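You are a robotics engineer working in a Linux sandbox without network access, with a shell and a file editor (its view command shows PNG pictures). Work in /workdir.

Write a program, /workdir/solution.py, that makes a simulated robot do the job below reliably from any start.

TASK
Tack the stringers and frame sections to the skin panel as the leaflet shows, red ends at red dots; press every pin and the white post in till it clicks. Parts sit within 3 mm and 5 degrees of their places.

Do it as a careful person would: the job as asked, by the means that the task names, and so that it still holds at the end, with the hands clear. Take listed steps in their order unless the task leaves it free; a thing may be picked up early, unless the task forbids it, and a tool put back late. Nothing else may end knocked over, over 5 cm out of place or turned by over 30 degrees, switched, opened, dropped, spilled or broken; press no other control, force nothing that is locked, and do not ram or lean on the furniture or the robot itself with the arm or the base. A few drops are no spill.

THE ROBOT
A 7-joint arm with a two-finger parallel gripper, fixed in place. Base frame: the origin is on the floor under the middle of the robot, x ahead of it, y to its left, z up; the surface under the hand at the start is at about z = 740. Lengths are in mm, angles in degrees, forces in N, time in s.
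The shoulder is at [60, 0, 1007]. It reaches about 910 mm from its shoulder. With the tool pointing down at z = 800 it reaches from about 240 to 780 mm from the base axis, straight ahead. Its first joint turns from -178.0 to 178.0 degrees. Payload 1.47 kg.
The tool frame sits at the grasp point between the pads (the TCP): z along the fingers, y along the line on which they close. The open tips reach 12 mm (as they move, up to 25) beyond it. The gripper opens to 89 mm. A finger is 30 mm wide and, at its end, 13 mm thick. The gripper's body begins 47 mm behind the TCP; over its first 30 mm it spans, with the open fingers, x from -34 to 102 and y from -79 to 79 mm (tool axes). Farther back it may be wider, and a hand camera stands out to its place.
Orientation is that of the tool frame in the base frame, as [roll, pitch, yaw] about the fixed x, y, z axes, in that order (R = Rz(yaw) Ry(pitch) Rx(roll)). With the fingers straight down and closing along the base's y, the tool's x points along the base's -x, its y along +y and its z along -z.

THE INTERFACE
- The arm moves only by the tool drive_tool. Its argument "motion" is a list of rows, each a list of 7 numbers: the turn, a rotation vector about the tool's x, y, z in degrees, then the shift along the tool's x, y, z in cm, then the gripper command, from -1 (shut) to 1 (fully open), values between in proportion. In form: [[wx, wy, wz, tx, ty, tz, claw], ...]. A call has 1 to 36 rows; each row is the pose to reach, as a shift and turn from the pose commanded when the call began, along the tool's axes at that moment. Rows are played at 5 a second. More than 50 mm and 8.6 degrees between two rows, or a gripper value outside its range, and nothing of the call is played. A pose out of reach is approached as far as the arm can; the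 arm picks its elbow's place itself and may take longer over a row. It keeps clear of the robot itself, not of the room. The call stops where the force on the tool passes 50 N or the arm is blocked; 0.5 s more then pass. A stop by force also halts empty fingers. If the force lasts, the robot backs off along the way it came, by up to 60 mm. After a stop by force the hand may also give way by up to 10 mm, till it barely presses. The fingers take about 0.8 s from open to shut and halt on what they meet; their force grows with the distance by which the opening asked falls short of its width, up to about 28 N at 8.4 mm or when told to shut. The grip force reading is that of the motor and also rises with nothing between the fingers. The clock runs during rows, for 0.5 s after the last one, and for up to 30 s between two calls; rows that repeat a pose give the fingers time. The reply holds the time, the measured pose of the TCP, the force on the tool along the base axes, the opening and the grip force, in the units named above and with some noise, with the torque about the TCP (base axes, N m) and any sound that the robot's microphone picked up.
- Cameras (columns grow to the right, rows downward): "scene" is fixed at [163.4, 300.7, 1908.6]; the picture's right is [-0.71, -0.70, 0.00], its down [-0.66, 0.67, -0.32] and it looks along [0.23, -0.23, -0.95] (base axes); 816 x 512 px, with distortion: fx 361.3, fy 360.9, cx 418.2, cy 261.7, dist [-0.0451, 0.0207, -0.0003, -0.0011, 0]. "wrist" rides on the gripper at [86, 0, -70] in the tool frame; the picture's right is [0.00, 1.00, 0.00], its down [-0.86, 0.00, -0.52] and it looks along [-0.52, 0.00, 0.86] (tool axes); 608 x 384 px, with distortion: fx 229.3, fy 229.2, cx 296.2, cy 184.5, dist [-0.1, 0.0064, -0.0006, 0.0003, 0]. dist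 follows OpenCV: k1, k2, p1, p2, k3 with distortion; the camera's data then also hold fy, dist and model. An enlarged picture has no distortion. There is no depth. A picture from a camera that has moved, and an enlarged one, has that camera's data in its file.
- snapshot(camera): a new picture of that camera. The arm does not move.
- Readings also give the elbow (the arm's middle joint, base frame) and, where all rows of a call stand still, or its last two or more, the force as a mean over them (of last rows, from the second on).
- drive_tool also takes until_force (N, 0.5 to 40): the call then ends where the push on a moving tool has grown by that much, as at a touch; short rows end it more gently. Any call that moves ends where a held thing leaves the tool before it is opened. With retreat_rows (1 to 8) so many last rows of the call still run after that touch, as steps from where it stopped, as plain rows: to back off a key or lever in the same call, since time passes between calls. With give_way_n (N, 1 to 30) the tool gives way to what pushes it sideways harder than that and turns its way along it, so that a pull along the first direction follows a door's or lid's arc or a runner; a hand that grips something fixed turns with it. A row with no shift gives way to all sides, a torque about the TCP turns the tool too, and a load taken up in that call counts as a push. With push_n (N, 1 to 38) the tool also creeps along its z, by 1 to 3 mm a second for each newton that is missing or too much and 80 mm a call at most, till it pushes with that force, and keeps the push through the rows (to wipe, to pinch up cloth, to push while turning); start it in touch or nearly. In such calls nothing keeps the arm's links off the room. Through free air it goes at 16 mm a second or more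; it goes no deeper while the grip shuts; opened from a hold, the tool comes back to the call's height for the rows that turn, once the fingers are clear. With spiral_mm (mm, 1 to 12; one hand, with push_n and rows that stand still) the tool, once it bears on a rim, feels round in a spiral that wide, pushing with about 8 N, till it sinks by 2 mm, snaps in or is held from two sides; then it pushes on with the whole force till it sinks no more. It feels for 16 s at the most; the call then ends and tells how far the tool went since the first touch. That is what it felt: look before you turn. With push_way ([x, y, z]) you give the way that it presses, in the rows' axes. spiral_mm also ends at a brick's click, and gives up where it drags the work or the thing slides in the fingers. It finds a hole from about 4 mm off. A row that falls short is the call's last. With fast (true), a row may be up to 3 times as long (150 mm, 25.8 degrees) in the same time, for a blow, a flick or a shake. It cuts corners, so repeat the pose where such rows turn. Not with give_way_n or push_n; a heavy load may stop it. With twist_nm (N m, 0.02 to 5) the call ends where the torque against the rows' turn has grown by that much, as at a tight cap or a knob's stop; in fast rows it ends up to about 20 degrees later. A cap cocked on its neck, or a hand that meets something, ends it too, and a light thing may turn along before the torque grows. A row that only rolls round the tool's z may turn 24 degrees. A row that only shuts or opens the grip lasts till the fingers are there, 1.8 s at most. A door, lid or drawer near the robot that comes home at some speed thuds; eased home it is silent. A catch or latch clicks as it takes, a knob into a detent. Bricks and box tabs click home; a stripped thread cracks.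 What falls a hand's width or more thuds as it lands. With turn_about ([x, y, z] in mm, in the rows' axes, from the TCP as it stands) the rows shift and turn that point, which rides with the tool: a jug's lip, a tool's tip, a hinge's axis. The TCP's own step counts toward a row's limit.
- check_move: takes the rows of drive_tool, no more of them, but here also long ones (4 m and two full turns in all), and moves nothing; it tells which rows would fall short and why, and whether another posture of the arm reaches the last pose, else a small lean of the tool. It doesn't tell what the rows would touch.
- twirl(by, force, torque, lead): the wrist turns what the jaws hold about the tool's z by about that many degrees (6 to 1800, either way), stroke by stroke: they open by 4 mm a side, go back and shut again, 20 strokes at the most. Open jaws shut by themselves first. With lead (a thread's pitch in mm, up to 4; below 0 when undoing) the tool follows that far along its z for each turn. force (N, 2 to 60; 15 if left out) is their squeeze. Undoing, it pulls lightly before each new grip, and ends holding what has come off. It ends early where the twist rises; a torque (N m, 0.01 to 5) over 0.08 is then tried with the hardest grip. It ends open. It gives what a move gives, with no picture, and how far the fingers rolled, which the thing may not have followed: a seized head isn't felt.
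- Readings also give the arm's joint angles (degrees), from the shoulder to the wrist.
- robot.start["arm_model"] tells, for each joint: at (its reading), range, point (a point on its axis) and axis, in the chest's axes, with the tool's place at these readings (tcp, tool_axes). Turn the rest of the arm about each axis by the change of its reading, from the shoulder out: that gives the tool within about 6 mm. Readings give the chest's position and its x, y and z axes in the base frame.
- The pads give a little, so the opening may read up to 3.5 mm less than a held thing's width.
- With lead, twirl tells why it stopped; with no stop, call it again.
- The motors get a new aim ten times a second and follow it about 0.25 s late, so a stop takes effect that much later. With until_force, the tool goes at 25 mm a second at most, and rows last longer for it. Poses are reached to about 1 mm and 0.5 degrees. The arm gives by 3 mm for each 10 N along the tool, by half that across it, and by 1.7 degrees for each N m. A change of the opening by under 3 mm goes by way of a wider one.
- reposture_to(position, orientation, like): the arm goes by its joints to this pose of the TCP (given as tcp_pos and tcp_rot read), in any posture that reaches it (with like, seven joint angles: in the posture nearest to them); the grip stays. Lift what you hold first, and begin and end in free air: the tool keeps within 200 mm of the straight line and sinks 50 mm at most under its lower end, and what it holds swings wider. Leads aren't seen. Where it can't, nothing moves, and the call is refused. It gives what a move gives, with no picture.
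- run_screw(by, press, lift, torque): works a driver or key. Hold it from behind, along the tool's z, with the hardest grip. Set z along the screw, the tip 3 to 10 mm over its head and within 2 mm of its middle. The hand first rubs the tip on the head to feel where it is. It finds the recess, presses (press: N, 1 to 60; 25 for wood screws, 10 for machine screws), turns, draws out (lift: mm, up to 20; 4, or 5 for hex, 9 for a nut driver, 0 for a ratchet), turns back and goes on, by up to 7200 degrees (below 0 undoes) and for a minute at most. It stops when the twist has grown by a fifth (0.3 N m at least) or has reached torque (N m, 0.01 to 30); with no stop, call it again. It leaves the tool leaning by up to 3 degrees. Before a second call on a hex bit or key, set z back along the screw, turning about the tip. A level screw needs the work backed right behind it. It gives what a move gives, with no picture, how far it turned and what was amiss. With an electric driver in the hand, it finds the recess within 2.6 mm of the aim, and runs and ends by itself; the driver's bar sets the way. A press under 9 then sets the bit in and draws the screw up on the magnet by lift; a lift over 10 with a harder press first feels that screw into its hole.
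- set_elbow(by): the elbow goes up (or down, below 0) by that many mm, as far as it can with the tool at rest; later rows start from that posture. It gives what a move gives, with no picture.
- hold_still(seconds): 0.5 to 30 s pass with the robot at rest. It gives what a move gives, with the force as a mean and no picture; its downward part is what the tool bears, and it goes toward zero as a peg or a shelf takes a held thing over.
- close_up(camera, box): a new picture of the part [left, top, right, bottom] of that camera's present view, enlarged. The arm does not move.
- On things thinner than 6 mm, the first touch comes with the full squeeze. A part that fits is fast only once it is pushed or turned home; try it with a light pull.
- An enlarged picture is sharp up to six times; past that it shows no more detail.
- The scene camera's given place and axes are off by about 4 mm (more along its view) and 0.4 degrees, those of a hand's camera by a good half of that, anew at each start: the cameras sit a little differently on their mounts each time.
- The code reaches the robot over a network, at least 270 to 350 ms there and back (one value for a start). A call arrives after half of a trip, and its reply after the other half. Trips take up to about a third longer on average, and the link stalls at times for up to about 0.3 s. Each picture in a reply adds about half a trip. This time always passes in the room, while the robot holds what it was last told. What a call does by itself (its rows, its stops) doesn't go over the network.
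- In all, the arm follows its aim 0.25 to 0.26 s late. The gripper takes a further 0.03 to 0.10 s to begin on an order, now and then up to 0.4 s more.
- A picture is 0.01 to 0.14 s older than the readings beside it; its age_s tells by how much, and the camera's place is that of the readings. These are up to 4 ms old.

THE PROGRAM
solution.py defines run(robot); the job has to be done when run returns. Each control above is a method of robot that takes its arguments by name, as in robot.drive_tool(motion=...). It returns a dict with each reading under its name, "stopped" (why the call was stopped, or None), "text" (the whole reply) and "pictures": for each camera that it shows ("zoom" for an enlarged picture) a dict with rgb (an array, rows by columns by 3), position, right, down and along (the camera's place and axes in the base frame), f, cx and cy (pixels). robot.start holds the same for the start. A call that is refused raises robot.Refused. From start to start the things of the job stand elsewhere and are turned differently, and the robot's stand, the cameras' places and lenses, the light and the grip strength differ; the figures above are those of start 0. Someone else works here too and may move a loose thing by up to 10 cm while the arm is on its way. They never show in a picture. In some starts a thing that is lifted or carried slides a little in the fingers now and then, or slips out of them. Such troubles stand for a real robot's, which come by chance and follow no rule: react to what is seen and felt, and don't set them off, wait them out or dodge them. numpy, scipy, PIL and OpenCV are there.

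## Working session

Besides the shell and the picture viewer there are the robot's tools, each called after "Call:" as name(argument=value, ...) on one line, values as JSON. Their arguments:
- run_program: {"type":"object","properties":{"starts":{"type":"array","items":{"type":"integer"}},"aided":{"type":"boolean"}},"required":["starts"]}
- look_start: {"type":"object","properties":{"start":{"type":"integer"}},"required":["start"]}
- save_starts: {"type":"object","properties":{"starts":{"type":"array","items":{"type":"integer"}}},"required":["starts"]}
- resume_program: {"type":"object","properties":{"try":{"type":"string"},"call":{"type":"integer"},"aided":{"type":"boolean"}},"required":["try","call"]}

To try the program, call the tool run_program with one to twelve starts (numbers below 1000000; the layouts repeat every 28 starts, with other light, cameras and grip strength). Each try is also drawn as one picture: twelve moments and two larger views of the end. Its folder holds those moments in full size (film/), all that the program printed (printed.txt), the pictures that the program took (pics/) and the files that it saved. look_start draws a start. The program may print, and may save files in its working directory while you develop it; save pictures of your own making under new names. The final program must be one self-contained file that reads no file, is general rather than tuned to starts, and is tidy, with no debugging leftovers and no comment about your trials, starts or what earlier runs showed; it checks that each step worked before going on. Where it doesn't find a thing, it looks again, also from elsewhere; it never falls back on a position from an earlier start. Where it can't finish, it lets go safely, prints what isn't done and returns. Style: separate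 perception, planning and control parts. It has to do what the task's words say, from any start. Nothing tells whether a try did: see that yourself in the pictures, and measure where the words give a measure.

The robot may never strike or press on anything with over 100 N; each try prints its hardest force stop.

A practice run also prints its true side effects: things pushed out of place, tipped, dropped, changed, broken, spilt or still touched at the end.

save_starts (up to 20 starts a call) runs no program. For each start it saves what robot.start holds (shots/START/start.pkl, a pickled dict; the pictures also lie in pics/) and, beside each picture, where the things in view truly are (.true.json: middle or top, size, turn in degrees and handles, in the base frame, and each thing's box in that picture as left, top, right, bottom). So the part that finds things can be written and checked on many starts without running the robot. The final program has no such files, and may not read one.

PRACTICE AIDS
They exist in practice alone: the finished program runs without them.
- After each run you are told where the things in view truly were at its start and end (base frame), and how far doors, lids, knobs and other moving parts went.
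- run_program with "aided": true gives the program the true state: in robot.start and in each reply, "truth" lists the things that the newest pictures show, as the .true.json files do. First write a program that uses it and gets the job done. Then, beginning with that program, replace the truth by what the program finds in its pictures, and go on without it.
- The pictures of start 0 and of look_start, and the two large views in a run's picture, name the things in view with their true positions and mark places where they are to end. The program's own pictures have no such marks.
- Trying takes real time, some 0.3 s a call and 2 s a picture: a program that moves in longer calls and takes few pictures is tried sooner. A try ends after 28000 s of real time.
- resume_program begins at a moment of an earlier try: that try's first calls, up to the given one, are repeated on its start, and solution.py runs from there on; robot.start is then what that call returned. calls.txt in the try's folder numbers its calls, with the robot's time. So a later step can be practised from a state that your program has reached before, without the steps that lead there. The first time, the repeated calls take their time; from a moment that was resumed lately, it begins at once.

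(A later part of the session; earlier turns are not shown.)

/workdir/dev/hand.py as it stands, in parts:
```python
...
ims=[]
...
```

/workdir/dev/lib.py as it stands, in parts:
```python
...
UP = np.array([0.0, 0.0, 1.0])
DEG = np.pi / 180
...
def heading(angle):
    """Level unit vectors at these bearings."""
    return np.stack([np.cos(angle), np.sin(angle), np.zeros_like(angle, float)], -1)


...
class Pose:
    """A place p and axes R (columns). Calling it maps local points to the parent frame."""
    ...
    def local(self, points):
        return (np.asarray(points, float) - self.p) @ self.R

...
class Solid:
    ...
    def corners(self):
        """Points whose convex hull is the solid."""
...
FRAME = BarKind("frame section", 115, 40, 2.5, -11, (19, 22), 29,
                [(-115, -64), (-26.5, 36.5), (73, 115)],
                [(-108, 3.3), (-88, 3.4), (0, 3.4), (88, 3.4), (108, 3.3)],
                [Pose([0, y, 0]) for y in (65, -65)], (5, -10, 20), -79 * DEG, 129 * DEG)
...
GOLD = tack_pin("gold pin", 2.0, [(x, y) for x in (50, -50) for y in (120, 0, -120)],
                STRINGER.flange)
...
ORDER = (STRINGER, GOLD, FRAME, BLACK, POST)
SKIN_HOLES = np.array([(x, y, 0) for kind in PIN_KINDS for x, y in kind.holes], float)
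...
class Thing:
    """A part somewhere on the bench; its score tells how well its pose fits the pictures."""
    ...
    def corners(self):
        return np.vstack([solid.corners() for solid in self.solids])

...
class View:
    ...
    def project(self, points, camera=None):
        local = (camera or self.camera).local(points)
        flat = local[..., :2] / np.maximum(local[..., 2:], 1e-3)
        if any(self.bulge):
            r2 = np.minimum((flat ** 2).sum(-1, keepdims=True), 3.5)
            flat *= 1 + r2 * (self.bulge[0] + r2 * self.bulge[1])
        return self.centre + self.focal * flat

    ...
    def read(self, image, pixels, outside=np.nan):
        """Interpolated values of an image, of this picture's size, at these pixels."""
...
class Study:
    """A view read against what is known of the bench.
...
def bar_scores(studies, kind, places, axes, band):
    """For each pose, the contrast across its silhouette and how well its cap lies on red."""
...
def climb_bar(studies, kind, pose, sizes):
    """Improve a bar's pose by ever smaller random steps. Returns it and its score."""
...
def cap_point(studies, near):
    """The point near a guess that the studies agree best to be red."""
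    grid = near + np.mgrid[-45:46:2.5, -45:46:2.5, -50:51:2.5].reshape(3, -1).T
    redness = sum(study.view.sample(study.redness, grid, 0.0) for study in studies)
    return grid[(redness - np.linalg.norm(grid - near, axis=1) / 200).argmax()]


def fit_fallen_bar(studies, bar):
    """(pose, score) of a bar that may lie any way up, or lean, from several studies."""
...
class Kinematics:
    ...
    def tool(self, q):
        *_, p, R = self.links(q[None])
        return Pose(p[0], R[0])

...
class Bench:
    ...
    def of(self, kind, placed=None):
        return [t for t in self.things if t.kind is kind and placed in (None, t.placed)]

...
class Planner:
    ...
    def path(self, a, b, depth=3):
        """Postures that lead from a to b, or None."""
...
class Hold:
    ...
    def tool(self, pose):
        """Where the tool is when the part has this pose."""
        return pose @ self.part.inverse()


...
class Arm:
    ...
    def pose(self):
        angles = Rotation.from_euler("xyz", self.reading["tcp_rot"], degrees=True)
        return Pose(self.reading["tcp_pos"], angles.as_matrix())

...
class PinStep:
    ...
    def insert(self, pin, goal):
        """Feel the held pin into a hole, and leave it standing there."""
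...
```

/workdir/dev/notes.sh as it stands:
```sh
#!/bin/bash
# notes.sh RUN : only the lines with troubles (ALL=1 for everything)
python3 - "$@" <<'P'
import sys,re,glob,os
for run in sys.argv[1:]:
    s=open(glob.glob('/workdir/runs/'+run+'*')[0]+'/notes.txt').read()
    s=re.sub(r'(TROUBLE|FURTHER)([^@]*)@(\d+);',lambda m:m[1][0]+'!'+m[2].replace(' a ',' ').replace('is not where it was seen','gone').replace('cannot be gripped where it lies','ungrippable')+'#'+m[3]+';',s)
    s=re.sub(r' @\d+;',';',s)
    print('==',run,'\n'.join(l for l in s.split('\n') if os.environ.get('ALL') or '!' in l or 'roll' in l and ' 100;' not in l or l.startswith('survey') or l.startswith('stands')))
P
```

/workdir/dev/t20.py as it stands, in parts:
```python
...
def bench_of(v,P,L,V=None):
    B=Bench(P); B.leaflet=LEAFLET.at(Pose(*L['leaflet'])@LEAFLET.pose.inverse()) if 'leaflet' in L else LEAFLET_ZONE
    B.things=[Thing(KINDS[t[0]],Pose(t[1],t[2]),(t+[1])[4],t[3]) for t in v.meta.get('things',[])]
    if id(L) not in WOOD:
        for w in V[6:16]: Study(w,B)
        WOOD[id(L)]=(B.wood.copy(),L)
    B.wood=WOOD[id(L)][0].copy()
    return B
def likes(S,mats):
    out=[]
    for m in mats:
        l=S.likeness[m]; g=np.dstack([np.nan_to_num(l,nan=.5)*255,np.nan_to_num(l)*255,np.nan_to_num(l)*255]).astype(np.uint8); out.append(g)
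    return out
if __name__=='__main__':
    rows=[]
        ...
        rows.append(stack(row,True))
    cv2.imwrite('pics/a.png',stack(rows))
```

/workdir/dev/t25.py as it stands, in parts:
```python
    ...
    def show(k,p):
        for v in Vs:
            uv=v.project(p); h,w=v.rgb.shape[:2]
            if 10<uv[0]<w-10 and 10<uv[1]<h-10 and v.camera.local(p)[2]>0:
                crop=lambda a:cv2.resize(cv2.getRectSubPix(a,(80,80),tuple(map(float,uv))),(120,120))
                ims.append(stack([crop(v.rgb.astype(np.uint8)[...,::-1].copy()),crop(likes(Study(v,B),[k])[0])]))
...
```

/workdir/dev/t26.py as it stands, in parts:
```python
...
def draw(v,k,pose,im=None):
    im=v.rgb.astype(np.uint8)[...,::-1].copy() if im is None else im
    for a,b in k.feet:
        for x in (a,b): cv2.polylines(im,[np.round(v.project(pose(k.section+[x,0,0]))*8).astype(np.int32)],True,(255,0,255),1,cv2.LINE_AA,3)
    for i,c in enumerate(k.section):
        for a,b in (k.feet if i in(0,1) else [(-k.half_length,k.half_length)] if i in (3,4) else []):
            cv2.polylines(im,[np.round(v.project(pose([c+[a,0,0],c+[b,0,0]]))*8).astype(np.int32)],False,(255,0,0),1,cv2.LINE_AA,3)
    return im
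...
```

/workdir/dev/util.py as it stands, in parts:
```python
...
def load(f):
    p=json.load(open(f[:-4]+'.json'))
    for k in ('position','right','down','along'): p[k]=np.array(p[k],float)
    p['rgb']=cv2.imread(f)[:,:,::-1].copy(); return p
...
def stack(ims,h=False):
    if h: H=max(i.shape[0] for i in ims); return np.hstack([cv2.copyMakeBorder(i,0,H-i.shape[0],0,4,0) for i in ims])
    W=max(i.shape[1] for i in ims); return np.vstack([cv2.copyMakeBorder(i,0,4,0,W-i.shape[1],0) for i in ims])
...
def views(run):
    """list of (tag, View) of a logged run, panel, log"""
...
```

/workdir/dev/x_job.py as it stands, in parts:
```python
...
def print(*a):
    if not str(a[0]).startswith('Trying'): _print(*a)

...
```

```bash
cd /workdir; cat dev/t20.py | head -30; cat dev/hand.py dev/calls.py; cat > dev/show.py <<'E'
import sys; sys.path.insert(0,'dev')
from lib import *; from util import *
# show.py RUN COLS SCALE n...  : pictures with the call numbers nearest (<=) to n, things drawn
KINDS={k.name:k for k in ORDER}
def things(v): return [Thing(KINDS[t[0]],Pose(t[1],t[2]),t[4] if len(t)>4 else 1,t[3]) for t in v.meta.get('things',[])]
def drawn(v,T):
    im=v.rgb.astype(np.uint8)[...,::-1].copy()
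    for t in T:
        for s in t.solids:
            c=s.corners()
            if (v.camera.local(c)[:,2]>20).all(): cv2.polylines(im,[np.round(cv2.convexHull(v.project(c).astype(np.float32))*8).astype(np.int32)],True,(255,0,0) if t.placed else (255,0,255),1,cv2.LINE_AA,3)
    return im
if __name__=='__main__':
    V,P,L=views(sys.argv[1]); cols=int(sys.argv[2]); sc=float(sys.argv[3]); ims=[]
    for a in sys.argv[4:]:
        lo,hi=(list(map(int,a.rstrip('r').split('-')))*2)[:2]
        for v in [v for v in V if lo<=v.n<=hi] or [[v for v in V if v.n<=hi][-1]]:
            im=drawn(v,[] if a.endswith('r') else things(v)); im=cv2.resize(im,(int(608*sc),int(384*sc)),interpolation=cv2.INTER_AREA); cv2.putText(im,str(v.n),(3,14),0,.5,(0,255,255),1); ims.append(im)
    cv2.imwrite('pics/a.png',stack([stack(ims[i:i+cols],True) for i in range(0,len(ims),cols)]))
E
python3 dev/show.py 044_start1 3 0.75 528-569
```

```text
import sys; sys.path.insert(0,'dev')
from lib import *; from util import *
KINDS={k.name:k for k in (STRINGER,FRAME,GOLD,BLACK,POST)}
WOOD={}
def bench_of(v,P,L,V=None):
    B=Bench(P); B.leaflet=LEAFLET.at(Pose(*L['leaflet'])@LEAFLET.pose.inverse()) if 'leaflet' in L else LEAFLET_ZONE
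    B.things=[Thing(KINDS[t[0]],Pose(t[1],t[2]),(t+[1])[4],t[3]) for t in v.meta.get('things',[])]
    if id(L) not in WOOD:
        for w in V[6:16]: Study(w,B)
        WOOD[id(L)]=(B.wood.copy(),L)
    B.wood=WOOD[id(L)][0].copy()
    return B
def likes(S,mats):
    out=[]
    for m in mats:
        l=S.likeness[m]; g=np.dstack([np.nan_to_num(l,nan=.5)*255,np.nan_to_num(l)*255,np.nan_to_num(l)*255]).astype(np.uint8); out.append(g)
    return out
if __name__=='__main__':
    rows=[]
    for run in ('042_start3','042_start6','042_start7','042_start8','042_start33'):
        V,P,L=views(run); row=[]
        for v in V:
            if v.tag=='case' and 'case' in v.meta and ('pin' in v.meta['case']['name'] or 'post' in v.meta['case']['name']):
                c=v.meta['case']; k,pose=true_pin(c); B=bench_of(v,P,L,V); S=Study(v,B)
                F=[t for t in find_pins(S,B,k) if np.linalg.norm(t.pose.p-pose.p)<30]
                print(k.name[0],*['%.1f/%d/%.2f'%(np.linalg.norm(t.pose.p-pose.p),angle_between(t.pose.axis,pose.axis)/DEG,t.score) for t in F],end=' | ')
                if len(row)<9 and v.scale(pose.p)>0:
                    uv=v.project(pose.p); n=int(70*v.scale(pose.p))
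                    crop=lambda a:cv2.resize(cv2.getRectSubPix(a,(n,n),tuple(map(float,uv))),(120,120))
                    row.append(stack([crop(v.rgb.astype(np.uint8)[...,::-1].copy()),crop(likes(S,[k])[0])]))
import sys; sys.path.insert(0,'dev')
from lib import *; from util import *
ims=[]
for run in sys.argv[1].split(','):
  V,P,L=views(run+'*'); N=[int(x) for x in sys.argv[2:]]
  for v,m in zip(V,L['pics'] if 0 else [p for p in L['pics'] if p['tag']!='truth']): pass
  fs={int(f.split('/')[-1].split('_')[0]):f for f in glob.glob(glob.glob('/workdir/runs/'+run+'*')[0]+'/pics/*zoom.png')}
  zs=[p for p in L['pics'] if p['tag']!='truth']
  for f,m in zip([fs[k] for k in sorted(fs)],zs):
    if (m['n'] in N) if N else m['tag']=='hand':
        im=cv2.imread(f); cv2.putText(im,str(m['n']),(5,25),0,.9,(255,0,255),2); ims.append(cv2.resize(im,None,fx=.62,fy=.62,interpolation=cv2.INTER_AREA))
cv2.imwrite('pics/a.png',stack([stack(ims[i:i+4],True) for i in range(0,len(ims),4)]))
import sys,json,glob,numpy as np
d=sorted(glob.glob('/workdir/runs/'+sys.argv[1]+'*'))[-1]; L=json.load(open(d+'/log.json'))
for r in sys.argv[2:]:
    a,b=map(int,r.split('-'))
    for c in L['calls']:
        if a<=c['n']<=b:
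            kw=c['kw']; k=c['k'][:4]
            if k in('clos','snap'): print(c['n'],k,c['tag']); continue
            e=' '.join(f'{x[:5]}={y}' for x,y in kw.items() if x in('until_force','push_n','spiral_mm'))
            print(c['n'],k,e,'t',round(c['time']),c['tcp_pos'],[round(x) for x in c['tcp_rot']],'F',c['mean force'] or c['contact_force'],'g',c['finger_gap'],(c['stopped'] or '')[:70],c['heard'] or '')
```

View /workdir/pics/a.png

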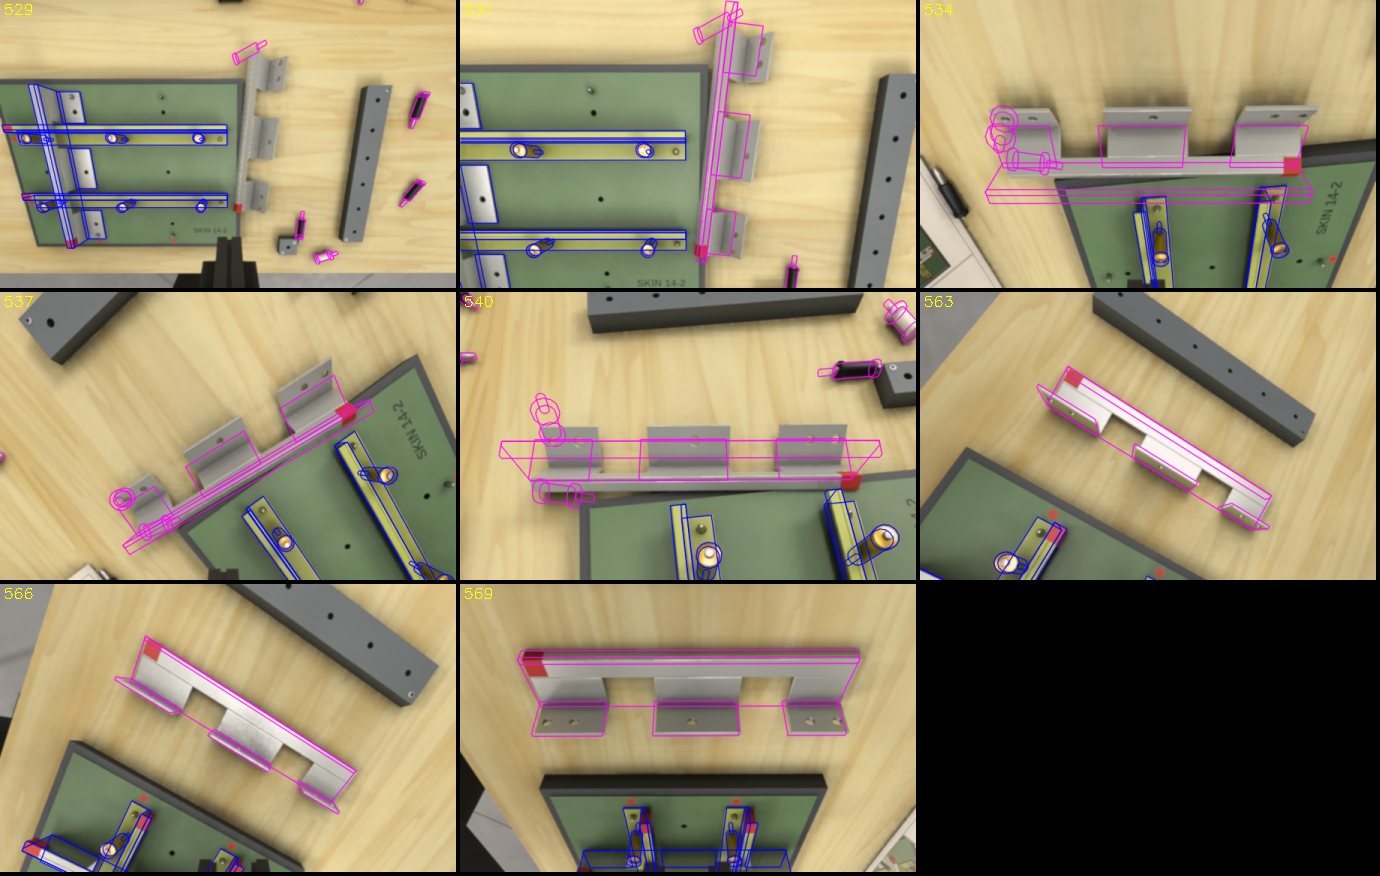

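```bash
cd /workdir; cat > /tmp/a.py <<'E'
import sys; sys.path.insert(0,'dev')
from lib import *; from util import *; from t20 import bench_of,likes; from t26 import draw
V,P,L=views('044_start1'); C=[v for v in V if v.n in(563,566,569)]
B=bench_of(C[0],P,L,V); bar=B.of(FRAME,False)[0]; S=[Study(v,B,[bar]) for v in C]
print(P.local(bar.pose.p),bar.pose.roll/DEG,bar_scores(S,FRAME,bar.pose.p[None],bar.pose.R[None],1.5))
p,s=climb_bar(S,FRAME,bar.pose,(1,.8,.6,.5,.4,.3)); print(P.local(p.p),p.roll/DEG,s)
q,s=fit_fallen_bar(S,bar); print(P.local(q.p),q.roll/DEG,s, P.local(cap_point(S,bar.pose(FRAME.cap))),P.local(bar.pose(FRAME.cap-5*UP)))
cv2.imwrite('pics/a.png',cv2.resize(stack([stack([draw(v,FRAME,q) for v in C],True),stack([likes(s,[FRAME])[0] for s in S],True)]),None,fx=.7,fy=.7))
E
python3 /tmp/a.py
```

```text
[  4.99611829 252.8322114   -0.40490849] -78.99997428904352 [0.89503869]
[  6.09325583 252.12729022  -1.58906507] -77.33852658246917 0.909024637054514
[  7.1805749  257.54759247 -42.2278709 ] -14.249738726246342 1.0052388047470766 [-100.50071718  289.17732931  -13.83162849] [-103.00369012  291.76819146  -17.28567849]
```

View /workdir/pics/a.png

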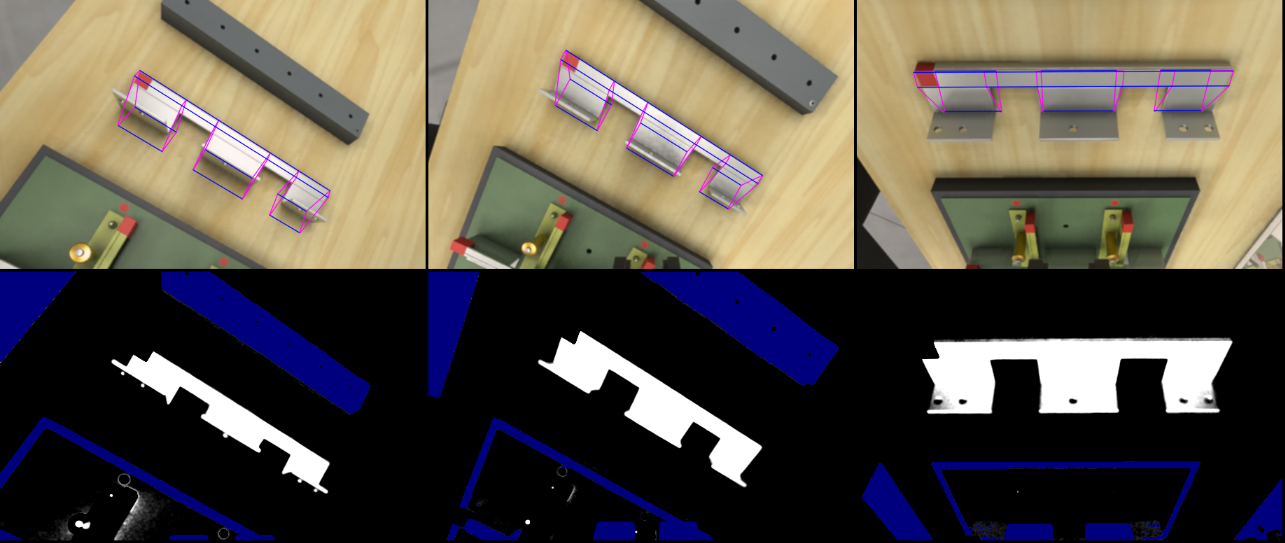

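```bash
cd /workdir; python3 dev/calls.py 044_start6 72-79; python3 dev/show.py 044_start6 3 0.75 51-57 76 89-92 104-107 124
```

```text
72 hold  t 120 [198.5, 539.4, 824.7] [180, 0, 45] F [-0.11, 0.36, 0.11] g 30.0  
73 hold  t 122 [198.5, 539.3, 824.7] [180, 0, 45] F [-0.14, 0.11, -0.22] g 30.0  
74 clos 
75 driv until=10 t 125 [198.0, 538.8, 786.8] [180, 0, 45] F [-0.1, 0.3, -0.2] g 30.0  
76 driv until=4 t 126 [198.0, 539.8, 786.2] [180, 0, 45] F [0.3, -0.9, 1.3] g 30.0 stopped in row 3: the force on the tool changed by as much as was aske 
77 driv  t 128 [197.5, 538.7, 786.1] [180, 0, 45] F [0.0, -0.33, 0.47] g 30.0  
78 driv  t 129 [197.6, 538.9, 802.9] [180, 0, 45] F [0.3, -0.6, 0.0] g 30.0  
79 driv  t 131 [197.9, 538.3, 840.8] [180, 0, 45] F [0.1, 0.1, 0.1] g 30.0  
```

View /workdir/pics/a.png

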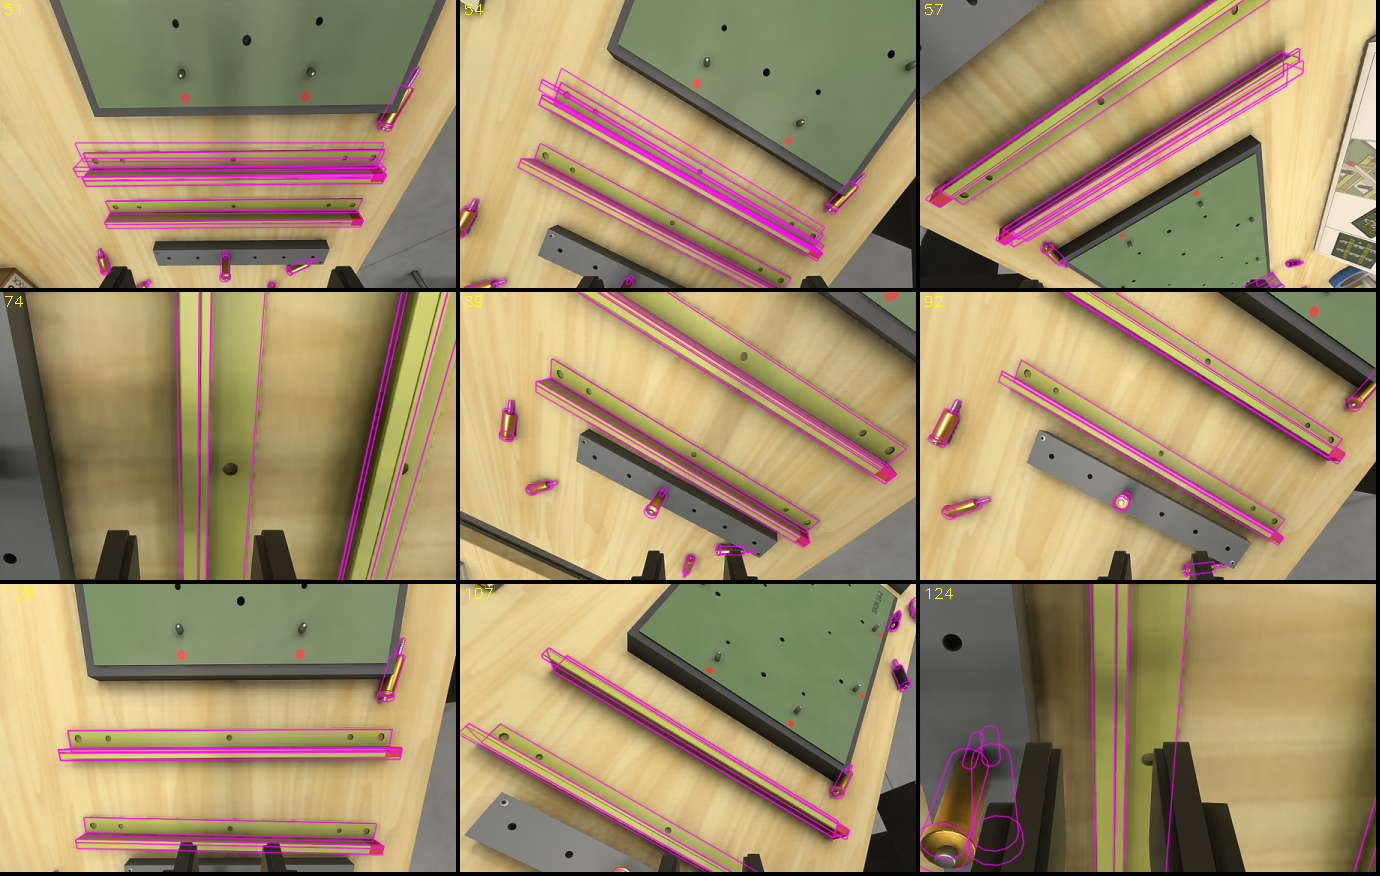

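```bash
cd /workdir; python3 dev/calls.py 044_start8 88-100 258-288 | grep -v clos | cut -c1-130; ALL=1 dev/notes.sh 044_start8 | head -12 | cut -c1-220; python3 dev/hand.py 044_start8 $(python3 - <<'E'
import json
L=json.load(open('/workdir/runs/044_start8/log.json')); print(*[p['n'] for p in L['pics'] if 250<p['n']<288 and p['tag']=='hand'])
E
); cp pics/a.png pics/b.png;  python3 dev/hand.py 044_start2 $(python3 - <<'E'
import json
L=json.load(open('/workdir/runs/044_start2/log.json')); print(*[p['n'] for p in L['pics'] if p.get('kind')=='white post'][:4],*[p['n'] for p in L['pics'] if p.get('kind')=='white post'][-4:])
E
)
```

```text
88 driv until=10 t 149 [484.7, 207.0, 786.5] [180, 0, 0] F [-0.2, -0.2, 0.8] g 29.8  
89 driv  t 151 [484.6, 207.4, 786.7] [-180, 0, 0] F [-0.04, -0.09, 0.27] g 29.8  
90 driv until=4 t 152 [484.4, 206.8, 769.5] [-180, 0, 0] F [-0.3, 0.1, 0.2] g 29.8  
91 driv  t 154 [484.0, 206.8, 770.4] [180, 0, 0] F [-0.26, -0.04, 1.06] g 8.8  
92 driv  t 156 [485.3, 206.0, 826.5] [-180, 0, 0] F [0.1, -0.2, -0.7] g 8.8  
93 repo  t 158 [438.7, -109.3, 847.1] [180, 0, -90] F [-0.1, 0.5, -1.0] g 8.8  
94 hold  t 159 [440.1, -108.2, 847.4] [180, 0, -90] F [0.42, 0.16, -1.33] g 8.8  
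95 driv until=10 t 162 [438.6, -109.0, 809.0] [180, 0, -90] F [0.9, 0.6, -1.2] g 8.8  
96 driv  t 163 [438.5, -109.0, 809.2] [180, 0, -90] F [-0.11, 0.18, -0.98] g 8.8  
97 driv until=10 t 165 [439.8, -109.2, 804.5] [180, 0, -90] F [0.2, 0.3, -1.3] g 8.8 stopped in row 5: the force on the tool chang
98 driv until=10 t 166 [440.0, -109.1, 804.3] [180, 0, -90] F [-1.0, 0.0, -0.2] g 8.8 stopped in row 3: the force on the tool chan
99 driv push_=12 spira=4 t 171 [439.5, -105.9, 795.1] [180, -1, -90] F [-0.69, 0.64, 5.9] g 8.8 stopped in row 4: it sank and bear
100 snap truth
258 driv  t 460 [505.6, -236.9, 823.8] [-180, 32, -160] F [-0.06, -0.11, 0.05] g 14.0  
259 driv until=6 t 462 [504.2, -236.4, 816.1] [-180, 32, -160] F [-0.3, -0.1, 1.1] g 14.0 stopped in row 7: the force on the tool 
260 driv until=6 t 464 [504.2, -236.1, 815.7] [-180, 32, -160] F [0.4, 0.4, 0.6] g 14.6 stopped in row 4: the force on the tool ch
261 driv  t 465 [505.4, -235.5, 862.7] [-180, 32, -160] F [-0.3, 0.2, -0.2] g 14.6  
262 hold  t 467 [505.2, -236.0, 863.0] [-180, 32, -160] F [-0.18, 0.31, 0.09] g 14.6  
264 driv until=10 t 470 [508.4, -235.7, 823.5] [-180, 32, -160] F [0.0, -0.1, 0.5] g 14.6  
265 driv  t 472 [508.3, -235.5, 823.5] [-180, 32, -160] F [-0.16, -0.26, 0.09] g 14.6  
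266 driv until=6 t 474 [509.4, -234.7, 815.7] [-180, 32, -160] F [0.1, 0.2, 0.7] g 14.6 stopped in row 7: the force on the tool ch
267 driv until=6 t 476 [509.1, -234.1, 815.5] [-180, 32, -160] F [0.5, 1.1, 0.4] g 14.1 stopped in row 4: the force on the tool ch
268 driv  t 477 [509.9, -235.1, 862.4] [180, 32, -160] F [-0.9, -0.6, -0.6] g 14.1  
269 hold  t 479 [509.8, -235.2, 862.1] [180, 32, -160] F [0.12, 0.11, -0.12] g 14.1  
271 driv until=10 t 482 [508.6, -237.7, 823.5] [180, 32, -160] F [0.2, -0.4, -0.2] g 14.1  
272 driv  t 483 [508.6, -237.8, 823.7] [180, 32, -160] F [-0.02, -0.12, 0.1] g 14.1  
273 driv until=6 t 486 [507.5, -238.2, 815.4] [180, 32, -160] F [-0.9, -0.1, 2.0] g 14.1 stopped in row 7: the force on the tool c
274 driv until=6 t 487 [507.9, -237.4, 814.2] [180, 32, -160] F [0.2, 0.6, 0.0] g 14.1 stopped in row 4: the force on the tool cha
275 driv until=6 t 489 [508.2, -237.2, 810.7] [-180, 32, -160] F [0.2, -0.3, 4.5] g 14.1  
276 driv until=6 t 490 [508.2, -237.2, 810.7] [-180, 32, -160] F [-0.18, 0.42, 4.58] g 14.1  
277 hold  t 491 [508.3, -237.2, 810.6] [-180, 32, -160] F [0.04, 0.02, 4.49] g 14.1  
279 driv  t 494 [508.2, -237.1, 810.8] [-180, 32, -160] F [0.01, 0.0, 0.09] g 21.6  
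280 driv  t 496 [506.2, -236.2, 863.3] [-180, 32, -160] F [1.0, 0.3, 0.4] g 21.6  
281 driv  t 498 [506.4, -236.2, 863.2] [-180, 32, -160] F [0.03, -0.05, -0.23] g 0.0  
282 repo  t 500 [526.0, -228.6, 879.5] [180, 0, -90] F [0.3, -0.2, -0.1] g 0.0  
283 hold  t 501 [526.0, -228.5, 879.4] [180, 0, -90] F [0.17, -0.06, 0.04] g 0.0  
284 driv until=10 t 504 [526.9, -227.6, 835.9] [180, 0, -90] F [0.1, 0.6, -0.5] g 0.0  
285 driv  t 505 [526.9, -227.7, 836.1] [180, 0, -90] F [0.26, -0.08, 0.09] g 0.0  
286 driv until=20 t 509 [522.8, -226.3, 810.6] [180, 0, -90] F [0.3, -0.9, 0.6] g 0.0  
287 hold  t 510 [522.8, -226.4, 810.9] [180, 0, -90] F [0.08, 0.09, -0.09] g 0.0  
288 driv  t 512 [522.7, -226.3, 866.5] [180, 0, -90] F [0.0, 0.0, -1.2] g 0.0  
== 044_start8 
survey s2 g6 f2 b6 w1; 
strin 10 235 -22 roll 0.0 pitch 0.0 100; grip 8.9; bar -0.6; 
strin 10 300 -22 roll 0.0 pitch 0.0 100; grip 8.8; bar 11.9; spiral 2.7; T! stringer does not go over its dowels #99; 
strin 57 270 -22 roll 0.0 pitch 0.0 100; grip 8.6; bar 0.4; 
gold  -109 466 -16 85 D 0.0 1.4 19; grip 13.8; m 0.0 -0.7 45 70; in 5.3 3.5; m 0.0 -16.3 44 17; press -0.2 snap; 
gold  -144 449 -16 86 D 0.0 1.2 22; grip 14.5; m 0.2 -1.0 49 84; in 5.1 3.5; m 0.4 -1.3 42 15; press -0.5 snap; 
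gold  -186 355 -16 85 D 0.0 1.5 26; grip 14.0; m 0.4 -0.3 43 46; in 12.3 3.5; m 0.2 0.7 42 48; in 12.0 3.5; m -0.2 3.9 40 49; in 11.8 3.5; m -0.4 4.9 38 48; in 7.0 3.5; m -1.0 6.8 28 45; press -13.8 ; T! gold pin is not 
gold  -161 397 -16 85 D 0.0 3.2 19; grip 14.7; m 0.0 -0.3 48 75; in 4.9 3.5; m 0.1 -0.3 46 11; press -0.4 snap; 
gold  155 382 -16 88 S 0.2 0.1 26; grip 12.1; 
gold  40 284 -16 89 D 0.3 1.1 26; grip 13.9; m 0.3 -0.4 46 82; in 4.4 3.5; m 0.3 0.4 46 25; press -0.4 snap; 
gold  -76 437 -16 89 S 0.2 0.7 26; grip 12.1; 
```

View /workdir/pics/b.png

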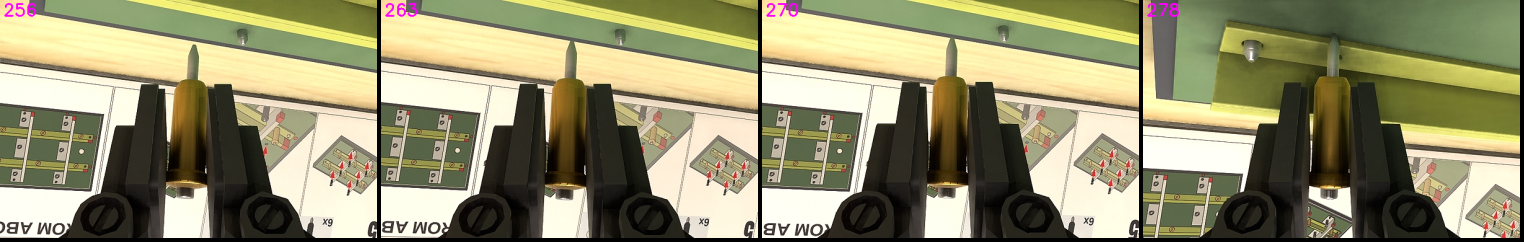

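View /workdir/pics/a.png

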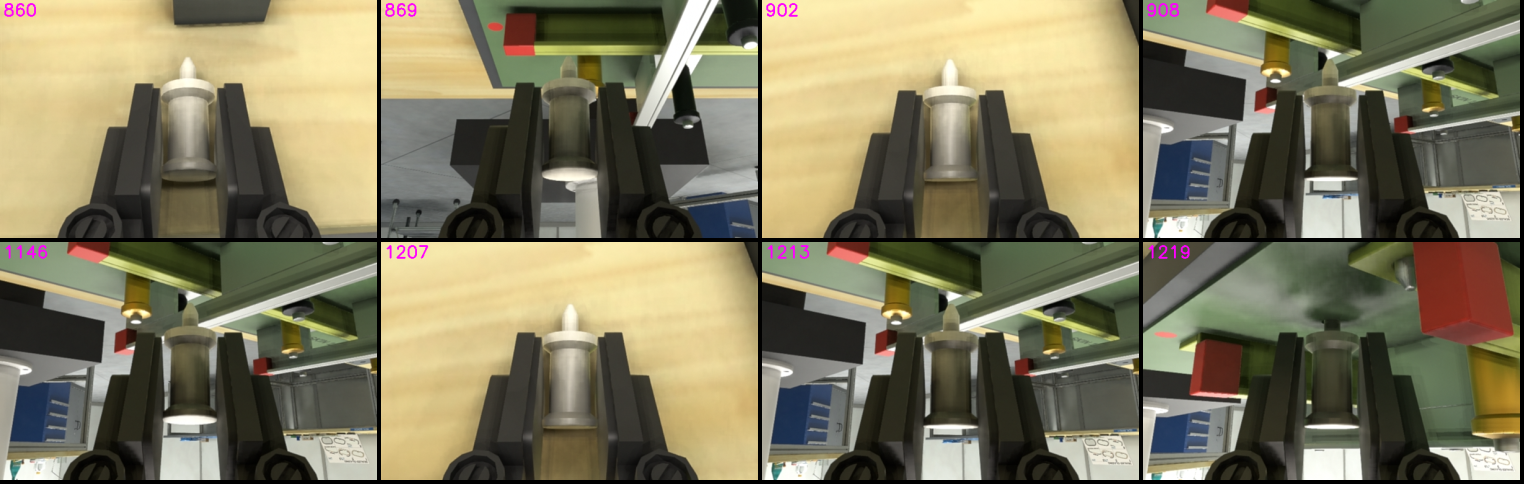

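```bash
cd /workdir; cat > dev/t32.py <<'E'
import re,glob,sys,json,numpy as np
rows=[]
for d in sorted(glob.glob('/workdir/runs/'+sys.argv[1]+'*')):
    s=open(d+'/notes.txt').read(); L=json.load(open(d+'/log.json')); C={c['n']:c for c in L['calls']}
    for line in s.split('\n'):
        if ' in ' not in line or not re.match('gold|black|white',line): continue
        it=[x.strip() for x in line.split(';')]
        for i,x in enumerate(it):
            if x.startswith('in '):
                left,sf,n=x.replace('@','').split()[1:]; n=int(n); seq=[]; k=n
                while C[k]['kw'].get('until_force')==6: seq.insert(0,(C[k]['tcp_pos'][2]-C[n]['tcp_pos'][2]+float(left),C[k]['stopped'])); k-=1
                rows.append((line[0],float(left),float(sf),' '.join(f'{z:.0f}'+'*'*bool(st) for z,st in seq),it[i-1].split('@')[0][2:],it[i+1].split('@')[0][2:],'snap' in line,d[-1],n))
for k in 'gbw':
    R=[r for r in rows if r[0]==k]; print(k,len(R),'left',np.percentile([r[1] for r in R],[0,10,50,90,100]))
    f=lambda j,i:np.percentile([float(r[j].split()[i]) for r in R if r[1]<8 and r[6]],[0,5,50,95,100]).round(1)
    print('  before slide',f(4,0),'swing',f(4,1),'head',f(4,2),'point',f(4,3)); print('  after slide',f(5,0),'head',f(5,2),'point',f(5,3))
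for r in rows:
    if r[1]>6.5 or not r[6] or float(r[3].split()[0].strip('*'))>9: print(*r)
E
python3 dev/t32.py 044; python3 - <<'E'
import json,collections
M=json.load(open('/tmp/mc.json'))
c=collections.Counter((m[1][:5],m[2],'X' if m[5] is None else 'E' if m[5]>25 else 'S') for m in M); print(sorted(c.items()))
for k in ('gold pin','black pin','white post'): print(k,[(int(m[3][0]),int(m[3][1]),m[4]%180) for m in M if m[5] is None and m[1]==k][:28])
E
```

```text
g 45 left [ 4.4   4.74  5.3   6.92 12.3 ]
  before slide [-0.3 -0.1  0.1  0.3  0.5] swing [-2.6 -2.2 -1.4 -0.4 -0.3] head [39. 41. 48. 53. 57.] point [ 51.  61.  81.  94. 101.]
  after slide [-0.3 -0.2  0.1  0.4  0.6] head [35. 40. 46. 53. 55.] point [11. 15. 28. 45. 53.]
b 30 left [5.1  5.29 5.95 6.4  6.9 ]
  before slide [0.  0.  0.3 0.8 0.8] swing [-2.6 -2.2 -0.9 -0.3  0. ] head [23. 39. 47. 55. 55.] point [45.  59.7 78.  88.  90. ]
  after slide [-0.1 -0.1  0.3  0.7  0.9] head [20.  37.9 45.  53.1 55. ] point [12.  22.4 31.5 43.1 47. ]
w 5 left [2.9  3.02 3.3  4.02 4.3 ]
  before slide [0.  0.  0.1 0.3 0.3] swing [-1.8 -1.6 -0.6  0.   0. ] head [62.  62.8 68.  82.8 84. ] point [65.  66.  73.  74.8 75. ]
  after slide [-0.1 -0.1  0.   0.3  0.3] head [54.  60.6 88.  92.  93. ] point [25.  25.2 29.  32.4 33. ]
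b 6.9 6.0 7 7 7 7 0.4 -0.9 55 87  0.3 -1.2 49 47  True 2 700
g 6.0 3.5 15* 6* 6 6 0.2 -0.6 45 64  -0.2 0.9 46 23  True 4 226
g 7.1 6.0 7 7 7 7 -0.1 -0.9 51 61  -0.2 0.3 51 36  True 4 312
g 6.8 6.0 7 7 0.3 -2.1 50 79  0.2 -1.7 51 40  True 4 378
g 6.6 6.0 7 0.0 -1.7 46 71  -0.2 -1.4 48 42  True 5 443
g 6.8 6.0 7 7 0.3 -1.4 47 79  0.6 -1.7 45 45  True 7 430
g 12.3 3.5 13* 12* 0.4 -0.3 43 46  0.2 0.7 42 48  False 8 253
g 12.0 3.5 12* 12* 0.2 0.7 42 48  -0.2 3.9 40 49  False 8 260
g 11.8 3.5 12* 12* -0.2 3.9 40 49  -0.4 4.9 38 48  False 8 267
g 7.0 3.5 12* 10* 7 7 -0.4 4.9 38 48  -1.0 6.8 28 45  False 8 276
g 6.8 6.0 13* 8 7 0.1 -1.4 52 89  -0.2 0.4 46 49  True 9 261
[(('black', False, 'S'), 63), (('black', False, 'X'), 57), (('black', True, 'E'), 7), (('black', True, 'S'), 53), (('gold ', False, 'E'), 1), (('gold ', False, 'S'), 74), (('gold ', False, 'X'), 45), (('gold ', True, 'E'), 5), (('gold ', True, 'S'), 49), (('gold ', True, 'X'), 6), (('white', False, 'X'), 120), (('white', True, 'E'), 4), (('white', True, 'S'), 48), (('white', True, 'X'), 8)]
gold pin [(121, -25, 158), (-122, 115, 19), (-123, 99, 154), (-125, 136, 134), (71, -172, 67), (-91, 427, 131), (123, -162, 46), (123, 17, 40), (124, 154, 32), (-124, -161, 50), (-123, -117, 38), (-21, 175, 126), (125, -2, 30), (123, 138, 33), (-123, 59, 32), (124, -17, 26), (77, 417, 13), (75, -172, 68), (125, -19, 131), (89, 174, 48), (-125, -129, 145), (-83, -172, 122), (-114, -173, 112), (94, 174, 118), (-124, 23, 127), (123, -159, 29), (154, -380, 33), (84, -172, 72)]
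black pin [(-123, 86, 42), (123, -108, 34), (125, -82, 28), (-56, 172, 61), (-9, 175, 115), (-124, -137, 35), (121, -126, 161), (-67, -174, 128), (-123, -163, 142), (-15, 172, 120), (-124, 21, 39), (-122, -4, 154), (-14, 174, 61), (-121, -92, 18), (-82, 171, 68), (26, 171, 114), (-123, 55, 138), (-121, -90, 157), (123, -142, 24), (124, -77, 26), (-123, 117, 14), (-124, -86, 143), (125, -13, 153), (123, -127, 38), (-70, 174, 61), (91, -172, 58), (121, -92, 17), (123, -122, 25)]
white post [(13, 5, 157), (-24, 161, 77), (109, 124, 40), (-1, -130, 130), (18, -124, 155), (-105, 39, 121), (-18, 107, 127), (-14, -4, 39), (-69, -175, 9), (-75, 27, 13), (89, 127, 86), (118, -117, 90), (-100, 29, 39), (-88, 40, 60), (-106, -149, 137), (-123, -16, 170), (-95, 127, 23), (27, 5, 91), (-5, 3, 4), (-8, 168, 16), (-108, 37, 169), (-16, 29, 6), (-73, 32, 117), (97, -100, 119), (11, 133, 22), (96, 10, 54), (98, 30, 178), (-93, -137, 7)]
```

```bash
cd /workdir; python3 dev/calls.py 044_start8 236-253 | grep -v clos | cut -c1-110; cat > /tmp/a.py <<'E'
import sys; sys.path.insert(0,'dev')
from lib import *; from util import *; from show import drawn,things,KINDS
V,P,L=views('044_start8'); ims=[]
H=[v for v in V if v.tag=='hand']
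i=[v.n for v in H].index(256)
for v in [H[i-5],H[i-4],[w for w in V if w.n<H[i-2].n][-1],H[i-2],H[i-1],H[i+3]]:
    if v.tag=='hand': t=Thing(GOLD,v.tool@Pose(*v.meta['hold'])); im=drawn(v,[t])
    else: im=drawn(v,things(v))
    for h in SKIN_HOLES[:6]: cv2.polylines(im,[np.round(v.project(P(h+[0,0,2]+2.6*heading(np.arange(16)*np.pi/8)))*8).astype(np.int32)],True,(0,0,255),1,cv2.LINE_AA,3)
    im=im[:,190:420].copy(); cv2.putText(im,str(v.n),(3,14),0,.5,(0,255,255),1); ims.append(im)
cv2.imwrite('pics/a.png',stack(ims,True))
E
python3 /tmp/a.py
```

```text
236 hold  t 422 [302.7, 222.5, 822.6] [-180, -55, 117] F [-0.03, 0.16, 0.09] g 26.1  
238 driv until=10 t 425 [300.3, 223.1, 784.9] [-180, -55, 119] F [-0.2, 0.3, 0.0] g 26.1  
239 driv  t 426 [300.2, 223.0, 785.0] [-180, -55, 119] F [0.0, -0.07, -0.15] g 26.1  
240 driv until=4 t 428 [300.4, 224.0, 767.1] [-180, -55, 119] F [-1.3, -0.5, -0.4] g 26.1  
241 driv  t 430 [300.4, 224.3, 767.3] [-180, -55, 119] F [0.29, 0.0, 0.15] g 14.0  
242 hold  t 431 [300.4, 224.3, 767.3] [-180, -55, 119] F [0.14, -0.03, -0.03] g 14.0  
244 driv  t 434 [301.4, 223.5, 822.0] [-180, -55, 119] F [0.5, -0.3, 0.0] g 14.0  
245 repo  t 438 [404.5, -6.2, 887.2] [-141, 5, -18] F [0.1, -0.7, 0.3] g 14.0  
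246 repo  t 441 [507.5, -235.5, 862.8] [-180, 32, -160] F [-0.1, -0.3, 0.1] g 14.0  
247 hold  t 442 [507.4, -235.0, 862.7] [-180, 32, -160] F [-0.32, 0.08, -0.05] g 14.0  
248 hold  t 444 [507.4, -235.0, 862.7] [-180, 32, -160] F [-0.18, -0.02, -0.09] g 14.0  
250 driv until=10 t 447 [506.6, -236.0, 823.6] [-180, 32, -160] F [0.6, 1.1, 0.0] g 14.0  
251 driv  t 448 [506.5, -235.8, 823.6] [-180, 32, -160] F [0.16, -0.08, -0.35] g 14.0  
252 driv until=6 t 451 [507.0, -234.8, 816.2] [180, 32, -160] F [-0.5, 0.0, 1.0] g 14.0 stopped in row 7: the 
253 driv until=6 t 452 [507.6, -234.5, 816.0] [180, 32, -160] F [0.3, 0.5, 0.3] g 14.0 stopped in row 4: the f/tmp/a.py:9: RuntimeWarning: invalid value encountered in cast
  for h in SKIN_HOLES[:6]: cv2.polylines(im,[np.round(v.project(P(h+[0,0,2]+2.6*heading(np.arange(16)*np.pi/8)))*8).astype(np.int32)],True,(0,0,255),1,cv2.LINE_AA,3)
```

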